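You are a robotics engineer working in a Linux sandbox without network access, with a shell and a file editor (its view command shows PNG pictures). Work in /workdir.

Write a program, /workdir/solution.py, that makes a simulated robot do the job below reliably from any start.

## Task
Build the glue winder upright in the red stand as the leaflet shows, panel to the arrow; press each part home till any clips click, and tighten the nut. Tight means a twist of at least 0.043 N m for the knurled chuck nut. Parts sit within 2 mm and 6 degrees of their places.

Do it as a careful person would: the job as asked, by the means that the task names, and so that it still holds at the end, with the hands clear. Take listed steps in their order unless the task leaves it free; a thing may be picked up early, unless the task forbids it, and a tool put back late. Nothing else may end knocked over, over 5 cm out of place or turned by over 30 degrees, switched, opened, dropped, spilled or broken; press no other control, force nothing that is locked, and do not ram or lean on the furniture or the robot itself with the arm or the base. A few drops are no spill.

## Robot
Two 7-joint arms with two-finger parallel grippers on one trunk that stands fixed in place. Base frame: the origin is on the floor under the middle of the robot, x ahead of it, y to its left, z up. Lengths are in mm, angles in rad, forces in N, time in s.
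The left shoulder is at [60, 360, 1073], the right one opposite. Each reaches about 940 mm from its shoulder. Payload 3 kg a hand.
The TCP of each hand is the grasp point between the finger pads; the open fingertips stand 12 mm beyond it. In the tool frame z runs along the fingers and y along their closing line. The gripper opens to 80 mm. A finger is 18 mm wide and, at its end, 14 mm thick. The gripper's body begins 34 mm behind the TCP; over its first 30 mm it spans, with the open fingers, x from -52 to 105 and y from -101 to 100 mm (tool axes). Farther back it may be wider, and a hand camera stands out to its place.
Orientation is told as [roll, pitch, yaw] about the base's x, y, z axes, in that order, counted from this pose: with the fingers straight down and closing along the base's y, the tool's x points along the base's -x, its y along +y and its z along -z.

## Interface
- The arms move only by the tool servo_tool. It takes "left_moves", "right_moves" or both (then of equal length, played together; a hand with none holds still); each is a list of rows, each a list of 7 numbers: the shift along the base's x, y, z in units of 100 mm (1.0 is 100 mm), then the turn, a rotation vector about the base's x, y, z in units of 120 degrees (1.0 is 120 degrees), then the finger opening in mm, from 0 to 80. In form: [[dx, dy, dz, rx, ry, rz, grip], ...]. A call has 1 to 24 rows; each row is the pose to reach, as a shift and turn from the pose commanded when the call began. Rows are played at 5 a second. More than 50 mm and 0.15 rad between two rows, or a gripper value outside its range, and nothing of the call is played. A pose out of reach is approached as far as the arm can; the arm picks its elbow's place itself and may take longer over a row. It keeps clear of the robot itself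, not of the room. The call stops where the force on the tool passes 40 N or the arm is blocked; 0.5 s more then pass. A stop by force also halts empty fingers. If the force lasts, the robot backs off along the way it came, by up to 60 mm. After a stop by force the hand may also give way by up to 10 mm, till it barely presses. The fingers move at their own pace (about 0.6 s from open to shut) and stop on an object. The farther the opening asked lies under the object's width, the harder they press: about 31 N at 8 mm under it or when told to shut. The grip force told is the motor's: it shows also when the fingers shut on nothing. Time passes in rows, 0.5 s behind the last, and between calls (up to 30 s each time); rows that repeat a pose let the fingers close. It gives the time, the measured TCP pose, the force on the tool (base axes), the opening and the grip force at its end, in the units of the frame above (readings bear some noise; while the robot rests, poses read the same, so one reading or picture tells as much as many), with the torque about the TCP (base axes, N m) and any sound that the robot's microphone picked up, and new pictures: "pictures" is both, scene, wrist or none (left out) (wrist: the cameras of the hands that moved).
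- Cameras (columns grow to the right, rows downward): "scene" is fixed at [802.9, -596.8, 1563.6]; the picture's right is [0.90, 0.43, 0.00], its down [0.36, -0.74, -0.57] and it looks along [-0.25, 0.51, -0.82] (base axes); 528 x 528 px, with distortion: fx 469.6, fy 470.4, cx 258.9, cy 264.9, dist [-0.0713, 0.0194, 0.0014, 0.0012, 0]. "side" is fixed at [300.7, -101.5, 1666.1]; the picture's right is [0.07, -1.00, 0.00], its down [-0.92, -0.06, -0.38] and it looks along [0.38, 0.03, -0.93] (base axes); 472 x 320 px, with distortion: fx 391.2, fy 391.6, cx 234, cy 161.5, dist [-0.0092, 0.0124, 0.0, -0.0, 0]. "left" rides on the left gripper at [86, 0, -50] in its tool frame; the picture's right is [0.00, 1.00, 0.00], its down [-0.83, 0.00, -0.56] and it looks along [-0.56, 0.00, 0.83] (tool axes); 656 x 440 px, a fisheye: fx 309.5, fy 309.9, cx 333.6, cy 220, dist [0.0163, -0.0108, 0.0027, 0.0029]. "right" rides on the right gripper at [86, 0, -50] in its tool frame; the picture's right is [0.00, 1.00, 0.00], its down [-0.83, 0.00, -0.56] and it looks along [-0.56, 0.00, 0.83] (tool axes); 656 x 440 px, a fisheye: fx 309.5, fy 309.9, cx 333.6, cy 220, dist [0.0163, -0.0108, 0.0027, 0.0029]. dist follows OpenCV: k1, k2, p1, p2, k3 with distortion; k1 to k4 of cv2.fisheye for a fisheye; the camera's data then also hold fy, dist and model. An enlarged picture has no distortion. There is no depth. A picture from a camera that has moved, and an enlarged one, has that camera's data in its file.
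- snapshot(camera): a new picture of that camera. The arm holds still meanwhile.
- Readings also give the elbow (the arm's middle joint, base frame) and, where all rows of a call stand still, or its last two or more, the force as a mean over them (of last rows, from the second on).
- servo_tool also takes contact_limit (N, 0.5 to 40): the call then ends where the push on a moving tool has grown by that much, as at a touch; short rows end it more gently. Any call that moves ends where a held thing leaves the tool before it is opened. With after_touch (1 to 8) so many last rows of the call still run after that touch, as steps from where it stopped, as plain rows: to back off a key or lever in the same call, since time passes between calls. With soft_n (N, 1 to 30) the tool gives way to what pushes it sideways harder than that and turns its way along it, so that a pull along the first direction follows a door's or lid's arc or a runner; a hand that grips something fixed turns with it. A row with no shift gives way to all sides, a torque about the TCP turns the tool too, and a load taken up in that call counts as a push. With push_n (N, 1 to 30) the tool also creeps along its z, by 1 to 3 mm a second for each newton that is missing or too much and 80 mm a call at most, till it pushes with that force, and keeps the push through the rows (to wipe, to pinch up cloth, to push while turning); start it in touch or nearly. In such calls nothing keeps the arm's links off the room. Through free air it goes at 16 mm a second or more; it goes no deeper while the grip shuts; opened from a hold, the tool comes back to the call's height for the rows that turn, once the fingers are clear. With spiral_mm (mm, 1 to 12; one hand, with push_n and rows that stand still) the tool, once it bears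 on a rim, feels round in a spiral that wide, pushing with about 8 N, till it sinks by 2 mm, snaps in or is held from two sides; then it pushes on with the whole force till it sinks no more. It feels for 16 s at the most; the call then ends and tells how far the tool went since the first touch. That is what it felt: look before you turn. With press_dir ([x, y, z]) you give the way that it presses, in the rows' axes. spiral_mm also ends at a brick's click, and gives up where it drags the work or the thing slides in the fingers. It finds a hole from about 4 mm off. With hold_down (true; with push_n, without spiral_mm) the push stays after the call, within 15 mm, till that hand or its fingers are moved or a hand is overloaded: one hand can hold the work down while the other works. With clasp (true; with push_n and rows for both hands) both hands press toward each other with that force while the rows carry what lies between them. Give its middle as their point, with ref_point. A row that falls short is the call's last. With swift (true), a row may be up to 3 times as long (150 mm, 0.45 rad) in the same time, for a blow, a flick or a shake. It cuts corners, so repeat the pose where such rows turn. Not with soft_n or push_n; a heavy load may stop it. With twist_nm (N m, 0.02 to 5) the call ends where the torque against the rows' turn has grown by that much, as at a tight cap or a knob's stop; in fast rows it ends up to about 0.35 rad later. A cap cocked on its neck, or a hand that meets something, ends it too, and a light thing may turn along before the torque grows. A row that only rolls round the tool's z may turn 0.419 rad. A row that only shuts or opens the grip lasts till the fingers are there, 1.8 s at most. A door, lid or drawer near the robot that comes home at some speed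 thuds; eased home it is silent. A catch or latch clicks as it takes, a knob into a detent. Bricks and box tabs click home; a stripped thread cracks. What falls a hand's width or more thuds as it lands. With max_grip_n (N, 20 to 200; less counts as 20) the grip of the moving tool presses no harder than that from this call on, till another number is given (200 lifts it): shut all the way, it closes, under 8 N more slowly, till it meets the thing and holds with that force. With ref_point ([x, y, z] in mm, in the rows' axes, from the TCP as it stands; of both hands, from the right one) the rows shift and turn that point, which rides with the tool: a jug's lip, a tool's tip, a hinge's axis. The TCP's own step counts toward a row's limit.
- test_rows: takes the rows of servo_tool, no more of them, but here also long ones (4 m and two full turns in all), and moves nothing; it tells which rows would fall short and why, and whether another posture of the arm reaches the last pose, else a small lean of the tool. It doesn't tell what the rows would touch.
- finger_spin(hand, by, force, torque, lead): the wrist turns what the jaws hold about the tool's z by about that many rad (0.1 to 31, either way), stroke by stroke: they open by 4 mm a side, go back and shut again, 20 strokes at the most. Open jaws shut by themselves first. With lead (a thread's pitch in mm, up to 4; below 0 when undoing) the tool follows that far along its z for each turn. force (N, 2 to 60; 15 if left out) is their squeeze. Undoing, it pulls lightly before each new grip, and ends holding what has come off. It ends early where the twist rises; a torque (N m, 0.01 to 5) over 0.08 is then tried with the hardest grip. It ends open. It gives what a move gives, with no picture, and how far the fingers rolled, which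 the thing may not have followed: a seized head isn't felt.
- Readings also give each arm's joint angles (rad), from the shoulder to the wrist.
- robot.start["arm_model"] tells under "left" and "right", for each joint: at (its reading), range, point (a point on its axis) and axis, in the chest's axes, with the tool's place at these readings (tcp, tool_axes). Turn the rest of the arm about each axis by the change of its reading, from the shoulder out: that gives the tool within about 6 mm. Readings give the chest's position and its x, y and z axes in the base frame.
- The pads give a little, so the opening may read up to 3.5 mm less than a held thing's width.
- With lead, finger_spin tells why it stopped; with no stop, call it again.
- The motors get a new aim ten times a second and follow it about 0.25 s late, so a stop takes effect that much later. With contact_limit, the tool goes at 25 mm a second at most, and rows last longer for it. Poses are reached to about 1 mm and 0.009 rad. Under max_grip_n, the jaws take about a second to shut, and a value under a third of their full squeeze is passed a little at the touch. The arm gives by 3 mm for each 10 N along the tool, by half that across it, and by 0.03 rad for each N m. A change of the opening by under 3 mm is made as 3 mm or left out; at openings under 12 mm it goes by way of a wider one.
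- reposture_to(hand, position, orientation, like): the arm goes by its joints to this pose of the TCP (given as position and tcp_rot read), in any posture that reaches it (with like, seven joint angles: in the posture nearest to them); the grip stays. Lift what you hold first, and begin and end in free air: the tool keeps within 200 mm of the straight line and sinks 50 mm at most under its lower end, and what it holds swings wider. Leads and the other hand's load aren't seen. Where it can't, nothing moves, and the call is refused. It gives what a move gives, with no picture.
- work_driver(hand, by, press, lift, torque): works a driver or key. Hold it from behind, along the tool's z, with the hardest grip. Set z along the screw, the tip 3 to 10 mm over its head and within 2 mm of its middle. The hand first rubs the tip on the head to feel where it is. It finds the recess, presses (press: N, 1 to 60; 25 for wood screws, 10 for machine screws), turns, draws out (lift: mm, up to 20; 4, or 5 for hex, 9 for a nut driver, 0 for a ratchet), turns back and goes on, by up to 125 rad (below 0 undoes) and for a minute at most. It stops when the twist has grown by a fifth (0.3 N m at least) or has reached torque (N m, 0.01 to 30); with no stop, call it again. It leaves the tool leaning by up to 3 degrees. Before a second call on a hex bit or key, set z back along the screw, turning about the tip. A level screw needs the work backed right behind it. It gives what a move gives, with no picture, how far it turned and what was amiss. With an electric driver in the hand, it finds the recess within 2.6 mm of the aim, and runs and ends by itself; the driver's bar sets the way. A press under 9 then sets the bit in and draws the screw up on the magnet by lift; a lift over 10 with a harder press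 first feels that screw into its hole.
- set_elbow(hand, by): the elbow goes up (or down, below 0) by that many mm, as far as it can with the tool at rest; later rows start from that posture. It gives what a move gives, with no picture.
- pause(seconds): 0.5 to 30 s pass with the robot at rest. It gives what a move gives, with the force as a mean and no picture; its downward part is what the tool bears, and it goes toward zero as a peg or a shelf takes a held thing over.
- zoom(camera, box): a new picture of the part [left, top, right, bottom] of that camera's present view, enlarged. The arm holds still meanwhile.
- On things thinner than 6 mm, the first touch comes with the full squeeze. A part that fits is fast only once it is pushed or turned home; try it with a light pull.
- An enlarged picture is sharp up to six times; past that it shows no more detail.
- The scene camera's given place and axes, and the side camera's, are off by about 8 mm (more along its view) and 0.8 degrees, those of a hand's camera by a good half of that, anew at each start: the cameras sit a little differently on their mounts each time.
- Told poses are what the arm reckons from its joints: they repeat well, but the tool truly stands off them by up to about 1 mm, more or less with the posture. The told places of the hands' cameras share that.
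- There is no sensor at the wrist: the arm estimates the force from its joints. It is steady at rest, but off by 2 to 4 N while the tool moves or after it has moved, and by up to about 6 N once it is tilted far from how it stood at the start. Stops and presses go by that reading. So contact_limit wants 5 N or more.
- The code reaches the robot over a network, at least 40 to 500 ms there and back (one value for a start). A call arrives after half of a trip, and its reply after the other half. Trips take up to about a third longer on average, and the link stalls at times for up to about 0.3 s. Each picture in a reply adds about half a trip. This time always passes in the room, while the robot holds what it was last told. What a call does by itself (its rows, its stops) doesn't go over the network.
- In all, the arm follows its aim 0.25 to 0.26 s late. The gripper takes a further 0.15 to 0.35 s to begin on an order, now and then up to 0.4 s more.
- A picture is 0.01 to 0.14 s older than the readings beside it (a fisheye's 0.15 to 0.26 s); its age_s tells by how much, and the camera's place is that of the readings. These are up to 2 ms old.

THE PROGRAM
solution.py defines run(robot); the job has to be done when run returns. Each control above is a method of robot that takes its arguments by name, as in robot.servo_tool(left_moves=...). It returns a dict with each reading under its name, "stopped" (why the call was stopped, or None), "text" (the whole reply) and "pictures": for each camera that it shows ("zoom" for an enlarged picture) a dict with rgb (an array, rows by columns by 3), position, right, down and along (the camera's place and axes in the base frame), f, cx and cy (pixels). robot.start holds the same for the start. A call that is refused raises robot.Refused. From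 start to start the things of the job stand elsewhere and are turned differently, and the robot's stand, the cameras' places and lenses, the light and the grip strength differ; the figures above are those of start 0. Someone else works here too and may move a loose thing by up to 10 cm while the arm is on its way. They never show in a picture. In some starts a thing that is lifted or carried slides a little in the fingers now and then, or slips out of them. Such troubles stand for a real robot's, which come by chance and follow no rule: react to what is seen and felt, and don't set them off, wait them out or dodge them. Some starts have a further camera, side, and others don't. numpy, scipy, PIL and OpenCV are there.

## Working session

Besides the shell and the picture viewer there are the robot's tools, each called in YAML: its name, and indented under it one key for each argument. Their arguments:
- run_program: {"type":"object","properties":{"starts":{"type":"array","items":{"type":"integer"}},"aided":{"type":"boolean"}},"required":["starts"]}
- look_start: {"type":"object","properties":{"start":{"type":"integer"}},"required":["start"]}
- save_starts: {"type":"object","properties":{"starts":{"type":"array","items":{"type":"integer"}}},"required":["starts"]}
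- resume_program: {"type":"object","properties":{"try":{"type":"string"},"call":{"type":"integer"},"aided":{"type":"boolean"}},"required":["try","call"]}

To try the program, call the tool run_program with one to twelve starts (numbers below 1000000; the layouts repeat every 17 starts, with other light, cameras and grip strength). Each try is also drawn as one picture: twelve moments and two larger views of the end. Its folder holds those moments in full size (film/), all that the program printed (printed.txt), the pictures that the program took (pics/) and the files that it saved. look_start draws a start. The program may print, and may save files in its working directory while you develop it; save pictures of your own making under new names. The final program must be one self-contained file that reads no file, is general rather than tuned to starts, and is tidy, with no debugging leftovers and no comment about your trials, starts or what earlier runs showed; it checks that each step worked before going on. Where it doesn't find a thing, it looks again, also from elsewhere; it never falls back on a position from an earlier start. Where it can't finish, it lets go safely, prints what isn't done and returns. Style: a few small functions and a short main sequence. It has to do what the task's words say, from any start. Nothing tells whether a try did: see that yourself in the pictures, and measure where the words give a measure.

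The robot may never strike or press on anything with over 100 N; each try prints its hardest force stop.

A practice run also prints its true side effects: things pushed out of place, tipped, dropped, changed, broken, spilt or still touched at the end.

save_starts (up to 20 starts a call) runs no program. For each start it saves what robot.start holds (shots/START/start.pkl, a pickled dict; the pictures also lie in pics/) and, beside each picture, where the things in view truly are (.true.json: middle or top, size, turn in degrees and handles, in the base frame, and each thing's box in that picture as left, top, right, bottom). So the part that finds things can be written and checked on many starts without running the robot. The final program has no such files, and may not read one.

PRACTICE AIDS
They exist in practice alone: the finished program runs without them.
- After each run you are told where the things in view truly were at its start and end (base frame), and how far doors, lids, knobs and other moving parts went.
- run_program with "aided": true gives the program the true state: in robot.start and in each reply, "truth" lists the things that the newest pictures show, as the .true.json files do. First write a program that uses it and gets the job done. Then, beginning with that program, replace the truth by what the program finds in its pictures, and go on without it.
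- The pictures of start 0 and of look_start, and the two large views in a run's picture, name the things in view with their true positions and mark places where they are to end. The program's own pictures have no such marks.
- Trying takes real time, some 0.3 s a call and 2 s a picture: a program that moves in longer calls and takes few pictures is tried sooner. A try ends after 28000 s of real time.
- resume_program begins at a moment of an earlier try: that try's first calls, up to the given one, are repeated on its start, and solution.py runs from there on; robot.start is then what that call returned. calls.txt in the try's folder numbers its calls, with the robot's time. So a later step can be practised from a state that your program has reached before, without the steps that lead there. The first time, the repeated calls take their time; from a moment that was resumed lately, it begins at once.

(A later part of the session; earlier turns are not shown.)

View /tmp/a.jpg

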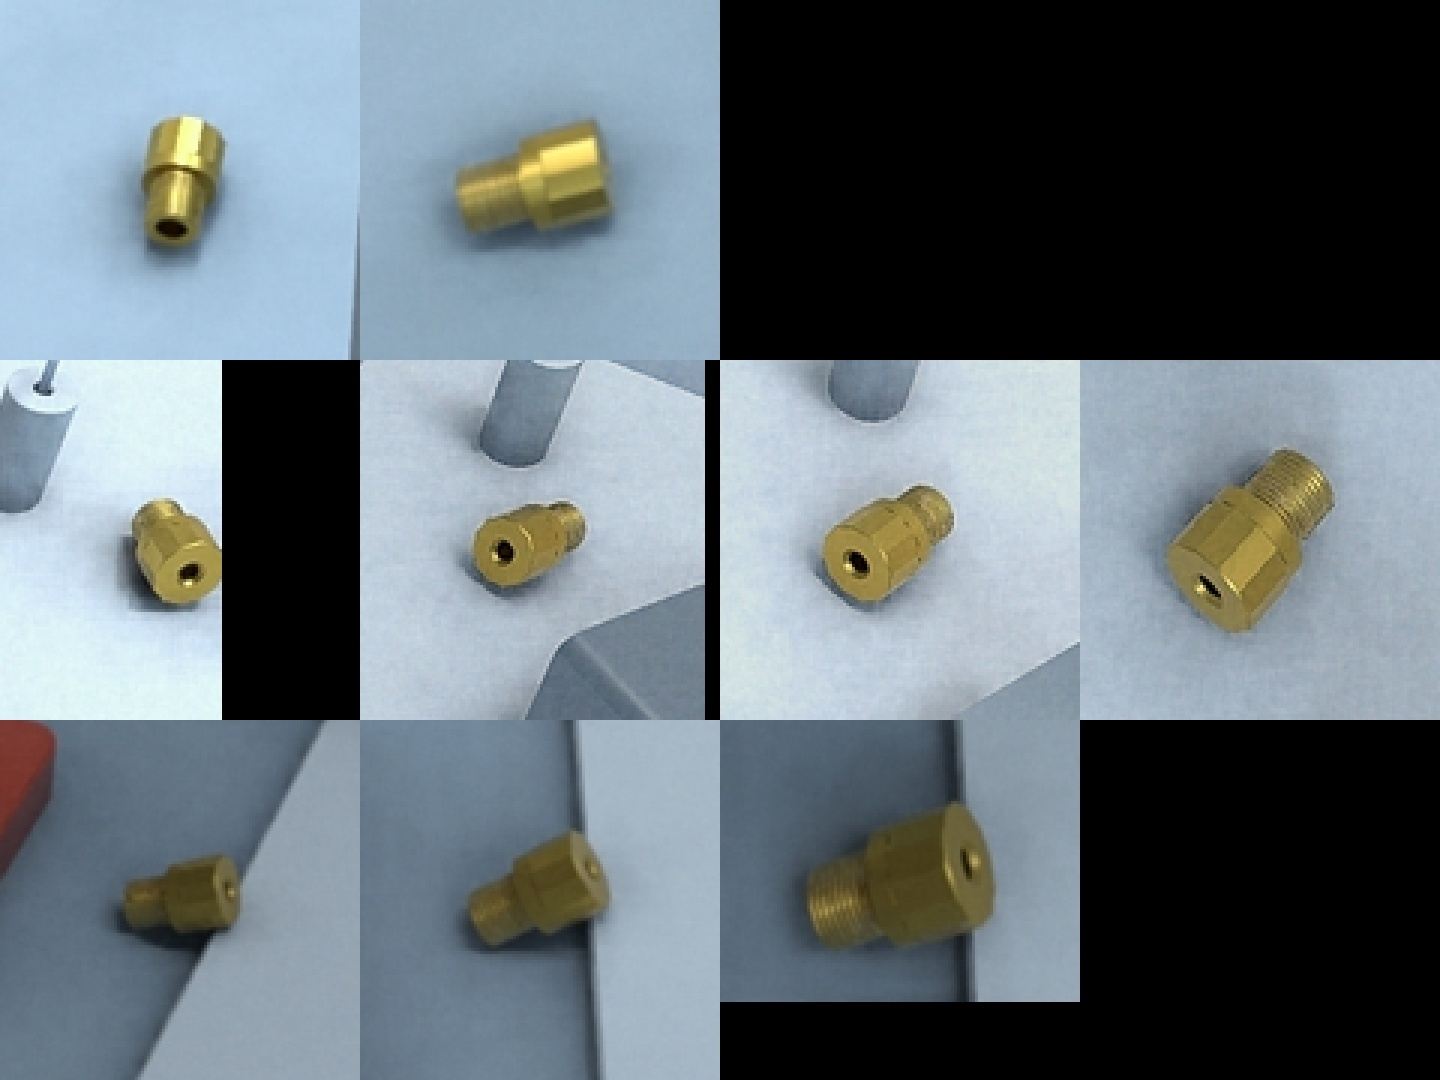

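```bash
cd /workdir; ls; wc -l src/*; cat dev/final.sh; cat dev/mk.sh
```

```text
dev
pics
runs
shots
solution.py
src
src_0230
src_1540
src_1730
start0
summ.py
    79 src/a_head.py
   153 src/b_shape.py
    96 src/c_models.py
    82 src/c_parts.py
   217 src/d_vision.py
    69 src/d_wsearch.py
   183 src/e_arm.py
   175 src/f_room.py
   142 src/h_survey.py
   216 src/i_plan.py
   139 src/j_hands.py
   214 src/k_build.py
   126 src/l_nut.py
    84 src/x_main.py
  1975 total
#!/bin/bash
cd /workdir; cat src/[a-x]_*.py | grep -vE '^\s*note\(' > solution.py; python3 -m py_compile solution.py && wc -l solution.py; grep -n "note(" solution.py
#!/bin/bash
cd /workdir; cat src/[a-x]_*.py dev/harness.py "$@" > /workdir/solution.py
```

```bash
cd /workdir; cat src/a_head.py src/b_shape.py src/c_models.py src/c_parts.py
```

```text
"""Builds the glue winder in the red stand, part by part, as its leaflet shows.

Every part has a small 3D model. Its pose is found by fitting the model's edges to enlarged pictures of the
hand cameras. One hand carries a part, the other one looks on, and each step is checked before the next begins.
Lengths are in mm, forces in N, and poses are 4 x 4 matrices in the base frame.
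"""
import contextlib
import copy
import itertools
from dataclasses import dataclass, replace

import cv2
import numpy as np
from scipy.spatial import cKDTree
from scipy.spatial.transform import Rotation

X, Y, Z = np.eye(3)


class Trouble(Exception):
    """A step did not work."""


# ---------------------------------------------------------------- poses

def pose(at=(0, 0, 0), rot=np.eye(3)):
    matrix = np.eye(4)
    matrix[:3, :3], matrix[:3, 3] = rot, at
    return matrix


def shift(x=0.0, y=0.0, z=0.0):
    return pose((x, y, z))


def turn(axis, degrees):
    return pose(rot=Rotation.from_rotvec(np.radians(degrees) * np.asarray(axis, float)).as_matrix())


def about(point, rotation):
    """The same turn, with its axis through the point."""
    return pose(point) @ rotation @ pose(-np.asarray(point))


def nudge(step):
    """The pose for a shift and a rotation vector, six numbers in all."""
    return pose(step[:3], Rotation.from_rotvec(step[3:]).as_matrix())


def inverse(p):
    return pose(-p[:3, :3].T @ p[:3, 3], p[:3, :3].T)


def apply(p, points):
    return np.asarray(points, float) @ p[:3, :3].T + p[:3, 3]


def unit(v):
    v = np.asarray(v, float)
    return v / (np.linalg.norm(v, axis=-1, keepdims=True) + 1e-12)


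def rotvec(a, b):
    """The rotation vector that turns pose a into pose b, in the base's axes."""
    return Rotation.from_matrix(b[:3, :3] @ a[:3, :3].T).as_rotvec()


def angle(a, b):
    return np.degrees(np.linalg.norm(rotvec(a, b)))


def distance(a, b):
    return np.linalg.norm(a[:3, 3] - b[:3, 3])


def heading(v):
    return np.degrees(np.arctan2(v[1], v[0]))


# ---------------------------------------------------------------- shapes

# The ranges of hue (degrees), saturation and brightness in which each colour may show.
COLOURS = {
    "red": ((-12, 12), (0.3, 1), (0.15, 1)), "copper": ((10, 32), (0.24, 1), (0.2, 1)),
    "orange": ((17, 35), (0.33, 1), (0.12, 1)), "gold": ((38, 62), (0.26, 1), (0.12, 1)),
    "green": ((125, 180), (0.25, 1), (0.08, 1)), "blue": ((212, 232), (0.45, 1), (0.22, 1)),
    "black": ((-30, 330), (0, 0.5), (0, 0.33)), "white": ((-30, 330), (0, 0.19), (0.25, 1)),
    "steel": ((-30, 330), (0, 0.38), (0.3, 1)), "grey": ((-30, 330), (0, 0.38), (0.2, 1)),
    "any": ((-30, 330), (0, 1), (0, 1)),
}


def outline(z, a, b=None, r=None):
    """28 points round a rounded rectangle a x b at height z, or round a circle of diameter a."""
    b, r = (a, a / 2) if b is None else (b, r)
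    arc = np.radians(np.arange(4)[:, None] * 90 + np.linspace(0, 90, 7)).ravel()
    corner = np.repeat([[1, 1], [-1, 1], [-1, -1], [1, -1]], 7, axis=0) * (a / 2 - r, b / 2 - r)
    return np.c_[corner + r * np.c_[np.cos(arc), np.sin(arc)], np.full(28, float(z))]


def solid(*profile, at=np.eye(4)):
    """A skin over outlines, listed from the bottom's middle outward and up; a word sets the colour from there on."""
    rings, colours, colour = [], [], None
    for item in profile:
        if isinstance(item, str):
            colour = item
        else:
            rings.append(apply(at, outline(*item) if isinstance(item, tuple) else item))
            colours.append(colour)
    return np.array(rings), colours[1:]


def patch(colour, corners, at):
    """A flat, printed mark with these corners (anticlockwise), just over the plane z = 0 of the pose."""
    ring = np.asarray(corners, float)[np.arange(28) * len(corners) // 28, :2]
    return solid(colour, np.c_[ring, np.zeros(28)], np.tile([*ring.mean(axis=0), 0], (28, 1)), at=at @ shift(z=0.05))


class Shape:
    """The triangles of some solids, with dots on their faces and points on all edges that may show in a picture."""

    def __init__(self, *solids, spacing=1.0, dots=300):
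        triangles, self.colours, edges = [], [], []
        for rings, colours in solids:
            ahead = np.roll(rings, -1, axis=1)
            normals = unit(np.cross(ahead[1:] - rings[:-1], rings[1:] - ahead[:-1]))
            for i, colour in enumerate(colours):
                for corners in ((rings[i], ahead[i], ahead[i + 1]), (rings[i], ahead[i + 1], rings[i + 1])):
                    band = np.stack(corners, axis=1)
                    band = band[np.linalg.norm(np.cross(band[:, 1] - band[:, 0], band[:, 2] - band[:, 0]), axis=1) > 1e-6]
                    triangles.append(band)
                    self.colours += [colour] * len(band)
                real = np.flatnonzero(np.linalg.norm(normals[i], axis=1) > 0.5)
                edges += [(rings[i, k], rings[i + 1, k], normals[i, j], normals[i, k], False)
                          for j, k in zip(np.roll(real, 1), real)]
            for i in range(len(rings)):
                below, above = max(i - 1, 0), min(i, len(colours) - 1)
                border = below == above or colours[below] != colours[above]
                edges += [(p, q, m, n, border) for p, q, m, n in zip(rings[i], ahead[i], normals[below], normals[above])]
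        self.triangles, self.colours = np.concatenate(triangles), np.array(self.colours)
        self.low, self.high = self.triangles.min(axis=(0, 1)), self.triangles.max(axis=(0, 1))
        self.middle, self.radius = (self.low + self.high) / 2, np.linalg.norm(self.high - self.low) / 2
        self._sprinkle(dots)
        self._sample([e for e in edges if np.linalg.norm(e[1] - e[0]) > 1e-3], spacing)
        self.sketches = {}

    def _sprinkle(self, count):
        first, second, third = self.triangles.transpose(1, 0, 2)
        normals = np.cross(second - first, third - first)
        areas = np.cumsum(np.linalg.norm(normals, axis=1))
        face = np.searchsorted(areas, (np.arange(count) + 0.5) / count * areas[-1])
        shares = np.random.default_rng(0).dirichlet([1, 1, 1], count)
        self.dots, self.normals = np.einsum("nk,nkj->nj", shares, self.triangles[face]), unit(normals[face])
        self.dot_colours = np.array([list(COLOURS).index(colour) for colour in self.colours[face]])

    def _sample(self, edges, spacing):
        start, end, first, second, border = map(np.array, zip(*edges))
        length = np.linalg.norm(end - start, axis=1)
        count = np.ceil(length / spacing).astype(int)
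        edge = np.repeat(np.arange(len(count)), count)
        share = (np.arange(len(edge)) - np.repeat(np.cumsum(count) - count, count) + 0.5) / count[edge]
        self.points = start[edge] + share[:, None] * (end - start)[edge]
        self.tangents, self.lengths = unit(end - start)[edge], (length / count)[edge]
        self.sides = np.stack([first[edge], second[edge]])
        sharp = (np.sum(first * second, axis=1) < 0.8)[edge]
        self.marked = border[edge] | sharp
        self.skin = np.r_[self.dots, self.points[np.diff(np.cumsum(self.lengths * sharp) // 3, prepend=0) > 0]]

    def first_hits(self, eye, rays):
        """How far along each ray from the eye the shape is met, in ray lengths, and on which triangle."""
        corners = self.triangles - eye
        walls = np.cross(corners[:, [2, 0, 1]], corners[:, [1, 2, 0]])
        volume = np.sum(walls[:, 0] * corners[:, 0], axis=1)
        facing = np.flatnonzero(volume > 1e-6)
        if not len(facing):
            return np.full(len(rays), np.inf), np.zeros(len(rays), int)
        shares = [rays @ (walls[facing, k] / volume[facing, None]).T for k in range(3)]
        nearness = np.where((shares[0] >= 0) & (shares[1] >= 0) & (shares[2] >= 0), sum(shares), 0)
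        return 1 / np.maximum(nearness.max(axis=1), 1e-9), facing[nearness.argmax(axis=1)]

    def edges_from(self, eye):
        """The numbers of the edge points that show from the eye, and how much each counts."""
        facing = np.sum(self.sides * (eye - self.points), axis=2) > 0
        rim = facing[0] != facing[1]
        chosen = np.flatnonzero(rim | (self.marked & facing[0]))
        chosen = chosen[~self.hides(eye, self.points[chosen])]
        return chosen, self.lengths[chosen] * np.where(rim[chosen], 1, 0.5)

    def dots_from(self, eye):
        chosen = np.flatnonzero(np.sum(unit(eye - self.dots) * self.normals, axis=1) > 0.2)
        return chosen[~self.hides(eye, self.dots[chosen])]

    def sketch_from(self, eye):
        """Fewer edge points with their weights, and dots, as they show from about there; kept for the next time."""
        away = np.linalg.norm(eye - self.middle)
        key = (*np.round(7 * (eye - self.middle) / away), np.round(np.log(away)))
        if key not in self.sketches:
            chosen, weights = self.edges_from(eye)
            shares = np.searchsorted(np.cumsum(weights), (np.arange(160) + 0.5) / 160 * weights.sum())
            kept, counts = np.unique(chosen[shares], return_counts=True)
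            self.sketches[key] = kept, counts, self.dots_from(eye)
        return self.sketches[key]

    def hides(self, eye, points):
        rays = points - eye
        return (1 - self.first_hits(eye, rays)[0]) * np.linalg.norm(rays, axis=1) > 0.25


@dataclass(eq=False)
class Thing:
    """A shape at a pose."""
    shape: Shape
    pose: np.ndarray

    @property
    def middle(self):
        return apply(self.pose, self.shape.middle)

    @property
    def dots(self):
        """Points on its faces and its sharp edges."""
        return apply(self.pose, self.shape.skin)

    def hides(self, eye, points):
        back = inverse(self.pose)
        eye, points = apply(back, eye), apply(back, points)
        rays = unit(points - eye)
        near = np.linalg.norm(np.cross(rays, self.shape.middle - eye), axis=1) < self.shape.radius
        hidden = np.zeros(len(points), bool)
        if near.any():
            hidden[near] = self.shape.hides(eye, points[near])
        return hidden


# ---------------------------------------------------------------- the kit and the gripper

def slab(z, wide, near, far):
    return outline(z, wide, far - near, 0) + (0, (near + far) / 2, 0)


def block(low, high, colour="steel"):
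    size, foot = np.subtract(high, low), np.add(high, low)[:2] / 2
    return solid(colour, (0, 0), (0, *size[:2], 0), (size[2], *size[:2], 0), (size[2], 0), at=shift(*foot, low[2]))


def post(x, y, width, height):
    return solid("any", (0, width), (height, width), (height, 0), at=shift(x, y))


def at_pins(*profile):
    return [solid(*profile, at=shift(x=x)) for x in (-10.6, 10.6)]


def housing_shape():
    tube, bore, front = (32, 26, 4), (28.8, 22.8, 2.5), shift(y=-13) @ turn(X, 90)
    ribs = [item for z in np.arange(5.1, 21, 3) for item in ((z - 0.3, *tube), "any", (z + 0.3, *tube), "grey")]
    return Shape(solid("grey", (0, *bore), (0, *tube), *ribs, (90, *tube), (90, *bore), "any", (0, *bore)),
                 patch("black", [(-10, 25), (10, 25), (10, 84), (-10, 84)], front),
                 *[patch("blue", outline(0, 10), front @ shift(y=z, z=0.3)) for z in (33, 74)], dots=900)


STAND = Shape(
    solid("red", (0, 70, 70, 6.1), (12.45, 70, 70, 6.1), (13.25, 68.4, 68.4, 5.3), (13.25, 44.6, 38.6, 10.1),
          (19.25, 44.6, 38.6, 10.1), (19.25, 32.45, 26.45, 4), (13.3, 32.45, 26.45, 4), (13.3, 0)),
    patch("white", [(-26, -22.1), (-19, -32.2), (-12, -22.1)], shift(z=13.25)), dots=900)

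SHAPES = {
    "tail piece": Shape(solid(
        "black", (0, 0), (0, 32, 26, 4), (6.1, 32, 26, 4), (7.1, 30, 24, 3), (7.1, 28.4, 22.4, 2.7),
        (13.1, 28.4, 22.4, 2.7), (13.1, 25.9, 19.9, 1.5), (7.1, 25.9, 19.9, 1.5), (7.1, 0))),
    "contact board": Shape(solid(
        "blue", (0, 0), (0, 24.95, 19.15, 0.6), (2.3, 24.95, 19.15, 0.6), (2.3, 8.8), "steel", (3, 5.3), (3.2, 0))),
    "cell sleeve": Shape(
        solid("white", (0, 17), (0, 25, 18.75, 0), (27.1, 25, 18.75, 0), (27.1, 17), "any", (0, 17)),
        *at_pins("white", (27.1, 2.45), (40.4, 2.45), (41.8, 1), (41.8, 0))),
    "cell": Shape(solid(
        "green", (0, 0), (0, 16.45), (27.75, 16.45), "red", (32.3, 16.45), (32.3, 6), "steel", (33.8, 6), (33.8, 0))),
    "control board": Shape(
        solid("green", (0, 0), (0, 26.6, 19.4, 0.7), (2.45, 26.6, 19.4, 0.7), (2.45, 8, 8, 0),
              "black", (2.75, 8, 8, 0), (2.75, 0)),
        *at_pins("green", (2.45, 3), (0, 3))),
    "motor mount": Shape(
        solid("orange", (0, 0), (0, 26.4, 19.25, 1.15), (13.9, 26.4, 19.25, 1.15), (13.9, 16, 12.5, 1),
              (5, 16, 12.5, 1), (5, 0)),
        *at_pins("orange", (13.9, 3.05), (0, 3.05))),
    "motor": Shape(solid(
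        "black", (0, 0), (0, 15.45, 12.05, 3.5), (2.5, 15.45, 12.05, 3.5), "steel", (20.35, 15.45, 12.05, 3.5),
        (20.85, 14.45, 11.05, 3), (20.85, 4), "gold", (22.85, 4), (22.85, 0))),
    "gearbox": Shape(solid(
        "gold", (0, 0), (0, 18.4, 14.9, 2.7), (18.35, 18.4, 14.9, 2.7), (18.35, 3),
        "steel", (42.3, 3), (43.4, 1.6), (43.4, 0))),
    "bearing": Shape(solid(
        "steel", (0, 4.8), (0, 12.7), (5.2, 12.7), (5.2, 10.05), "blue", (5.2, 6.55), "steel", (5.2, 4.8), (0, 4.8))),
    "housing": housing_shape(),
    "nose piece": Shape(solid(
        "black", (0, 4.4), (0, 28.3, 22.25, 3), (5.85, 28.3, 22.25, 3), (5.85, 32, 26, 4), (9.9, 32, 26, 4),
        (10.9, 30, 24, 3), (10.9, 10.3), "steel", (10.9, 4.4), "black", (0, 4.4))),
    "chuck body": Shape(solid(
        "gold", (0, 5), (0, 12.65), (10, 12.65), (10, 9.1), (18.7, 9.1), (18.7, 5.5), (0, 5))),
    "collet": Shape(solid(
        "steel", (0, 0), (0, 4.9), (9.45, 4.9), "copper", (9.45, 6.3), (13.15, 6.3), (13.15, 3.85), (11, 2.2), (11, 0))),
    "rod": Shape(solid("steel", (0, 0), (0, 1.86), (89.7, 1.86), (94.2, 1.45), (94.2, 0))),
    "nut": Shape(solid("blue", (0, 9), (0, 15.95), (15.6, 15.95), (15.6, 5.6), (14.6, 3), (0, 9))),
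}

FINGER = Shape(
    solid("black", slab(-4.9, 0, 5, 5), slab(-4.9, 17.1, 0, 9.45), slab(10.45, 17.1, 0, 9.45), slab(12.5, 10.65, 0, 9.45),
          slab(12.5, 0, 5, 5)),
    solid("white", slab(-4.9, 17.1, 9.45, 14.4), slab(10.45, 17.1, 9.45, 14.2), slab(12.5, 10.65, 9.45, 14.2),
          slab(12.5, 0, 12, 12)),
    solid("white", slab(-37.2, 19.7, 17.8, 28.4), slab(-22.05, 21, 17.4, 25.1), slab(-4.9, 17.1, 8.15, 15.65)),
    solid("white", slab(-37.2, 19.7, 11.5, 17.8), slab(-23.2, 21, 11.5, 17.4), slab(-22.05, 20.3, 12.7, 17.4),
          slab(-22.05, 0, 15, 15)), spacing=0.7)
FINGERS_WHITE = np.array([0.88, 1, 1.07])  # as a camera without a colour cast shows it
PAD = np.array([[-8.7, 0, -4.7], [-8.7, 0, 10.3], [-5.8, 0, 12.55], [5.8, 0, 12.55], [8.7, 0, 10.3], [8.7, 0, -4.7]])
HAND = np.array([[(-21, -102, -100), (21, 102, -34)], [(-53, -20, -78), (-20, 20, -41)], [(70, -14, -84), (97, 14, -46)],
                 [(97, -14, -78), (108, 14, -55)], [(20, -9, -100), (80, 9, -66)], [(-46, -46, -150), (46, 46, -100)]], float)
PALM = Shape(*[block(*box) for box in HAND[:5]], spacing=50)

ROD_IN_HOLDER = Shape(solid("grey", (0, 13), (24, 13), (24, 3)), solid("any", (24, 1.86), (94.2, 1.86), (94.2, 0)))
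BOLTS = Shape(block((-11, -53, 0), (11, 53, 3)), *[post(0, y, 9, 7) for y in (-44.5, 44.5)], dots=500)
BOARD = Shape(solid("any", (0, 140, 260, 6), (5, 140, 260, 6), (5, 0)), spacing=4)
POSTS = {"left board": Shape(post(35, -98, 12, 12.5), post(-35, 30, 12, 12.5), dots=150),
         "right board": Shape(post(-35, -97, 10, 12.5), post(35, -97, 16, 10), post(35, -38, 17, 12), post(-35, 97, 13, 29))}
LEAFLET = Shape(solid("any", (-2, 0), (-2, 420, 326, 0), (0, 420, 326, 0), (0, 0), at=turn(X, 54) @ shift(y=163)),
                patch("white", [(-210, 0), (210, 0), (210, 10), (-210, 10)], turn(X, 54)), spacing=8, dots=2500)
NEXT_KIT = Shape(block((270, 6, 0), (372, 98, 5)), block((288, 30, 5), (352, 78, 24)), block((420, 22, 0), (560, 85, 35)),
                 solid("any", slab(0, 440, 168, 400), slab(270, 440, 364, 400), at=shift(x=488)), spacing=100, dots=4000)

UPRIGHT, UPSIDE_DOWN, ON_FRONT, ON_BACK, ON_SIDE = np.eye(4), turn(X, 180), turn(X, 90), turn(X, -90), turn(Y, 90)
CLIPS = 27.0  # the hardest push on a part with clips; it slips in the fingers beyond that


@dataclass(eq=False)
class Part:
    """What the leaflet tells of a part. Heights on it count from its bottom, those in the build from the stand's foot."""
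    name: str
    colour: str  # by which it is sought
    seat: float  # the height of its bottom over that of its last gate
    gates: dict  # the parts that guide it on its way down, each with the height on it where that begins
    tips: tuple  # the heights on it at which the fingertips may end, the best first
    top: float  # the height up to which the pads can hold it
    sides: tuple = ()  # the turns of a hand that closes along its y at which it fits the fingers; none if it is round
    press: float = 4.0
    slides: float = 0.0  # how far it may be left to slide home, where the fingers can't follow it
    lean: float = 5.0  # how many degrees it may lean at its seat
    rests: tuple = (UPRIGHT,)  # how it is likely to lie
    mark: float = None  # the height up to which it catches the eye, if not all of it does

    @property
    def shape(self):
        return SHAPES[self.name]

    @property
    def base(self):
        return list(self.gates)[-1]

    @property
    def travel(self):
        """How far it goes down from the mouth of its last gate."""
        return self.gates[self.base] - self.seat

    @property
    def drops(self):
        """Whether it has to be let go before it is in its gate."""
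        return self.slides > self.travel

    @property
    def has_clips(self):
        return self.press == CLIPS

    def width(self, side, tips):
        """How wide it is between the pads of a hand that is turned by side and reaches down to that height."""
        corners = self.shape.triangles.reshape(-1, 3)
        return 2 * np.max(corners[corners[:, 2] > tips] @ turn(Z, side)[:3, 1])

    def stances(self, rests):
        """These rests, each with the yaws in which to look for it."""
        count = int(np.clip(self.shape.radius, 12, 30))
        return [(rest, 180 * i / count) for rest in rests
                for i in range(2 * count if abs(rest[2, 2]) < 0.5 else count if self.sides else 1)]

    def guises(self, tumbled):
        """How it may show, each a shape with its stances and how likely that is."""
        others = [rest for rest in (UPRIGHT, UPSIDE_DOWN, ON_FRONT, *((ON_BACK, ON_SIDE) if self.sides else ()))
                  if tumbled and not any(rest is likely for likely in self.rests)]
        return [(ROD_IN_HOLDER if self.name == "rod" else self.shape, self.stances(self.rests), 1.0),
                *[(self.shape, self.stances([rest]), 0.9) for rest in others]]


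ACROSS_Y, EITHER_WAY = (0, 180), (0, 180, 90, 270)
PARTS = {part.name: part for part in [
    Part("tail piece", "black", 14.1, {"stand": 19.25}, (8.6, 0), 13.1, EITHER_WAY, 8),
    Part("contact board", "blue", 7.1, {"tail piece": 13.1}, (-0.3,), 2.3, ACROSS_Y, slides=7),
    Part("cell sleeve", "white", 9.5, {"tail piece": 13.1}, (12, 19, 5), 27.1, EITHER_WAY, CLIPS, rests=(ON_FRONT,)),
    Part("cell", "green", 0.8, {"cell sleeve": 27.1}, (28.5, 8), 32.3, rests=(UPRIGHT, ON_FRONT)),
    Part("control board", "green", 34.55, {"cell sleeve": 41.8}, (-2.5, 0), 2.45, ACROSS_Y),
    Part("motor mount", "orange", 37.95, {"cell sleeve": 41.8}, (2, 9), 13.9, EITHER_WAY, CLIPS),
    Part("motor", "steel", 5.1, {"motor mount": 13.9}, (10.5, 15), 20.4, EITHER_WAY, 6),
    Part("gearbox", "gold", 15.5, {"motor": 22.85}, (3, 14), 18.3, EITHER_WAY, 6),
    Part("bearing", "blue", 18.4, {"gearbox": 43.4}, (0.8,), 5.2),
    Part("housing", "grey", 7.1, {"gearbox": 18.35, "motor mount": 13.9, "tail piece": 13.1}, (64, 40, 10), 90,
         EITHER_WAY, CLIPS, rests=(ON_FRONT, ON_BACK), mark=24),
    Part("nose piece", "black", 84.4, {"gearbox": 43.4, "housing": 90}, (6.6,), 10.4, EITHER_WAY, CLIPS),
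    Part("chuck body", "gold", 35.6, {"gearbox": 43.4}, (0.8,), 10, press=CLIPS, rests=(ON_FRONT,)),
    Part("collet", "copper", 9.7, {"chuck body": 18.7}, (10.2, 5), 13.1, slides=5.5, lean=7),
    Part("rod", "steel", 0.4, {"collet": 13.15}, (66, 40), 94, press=5, lean=10),
    Part("nut", "blue", 13.3, {"rod": 78.5, "chuck body": 18.7}, (3, 9), 15.6),
]}
ON_THE_SHAFT = ("motor", "gearbox", "bearing", "nose piece")
```

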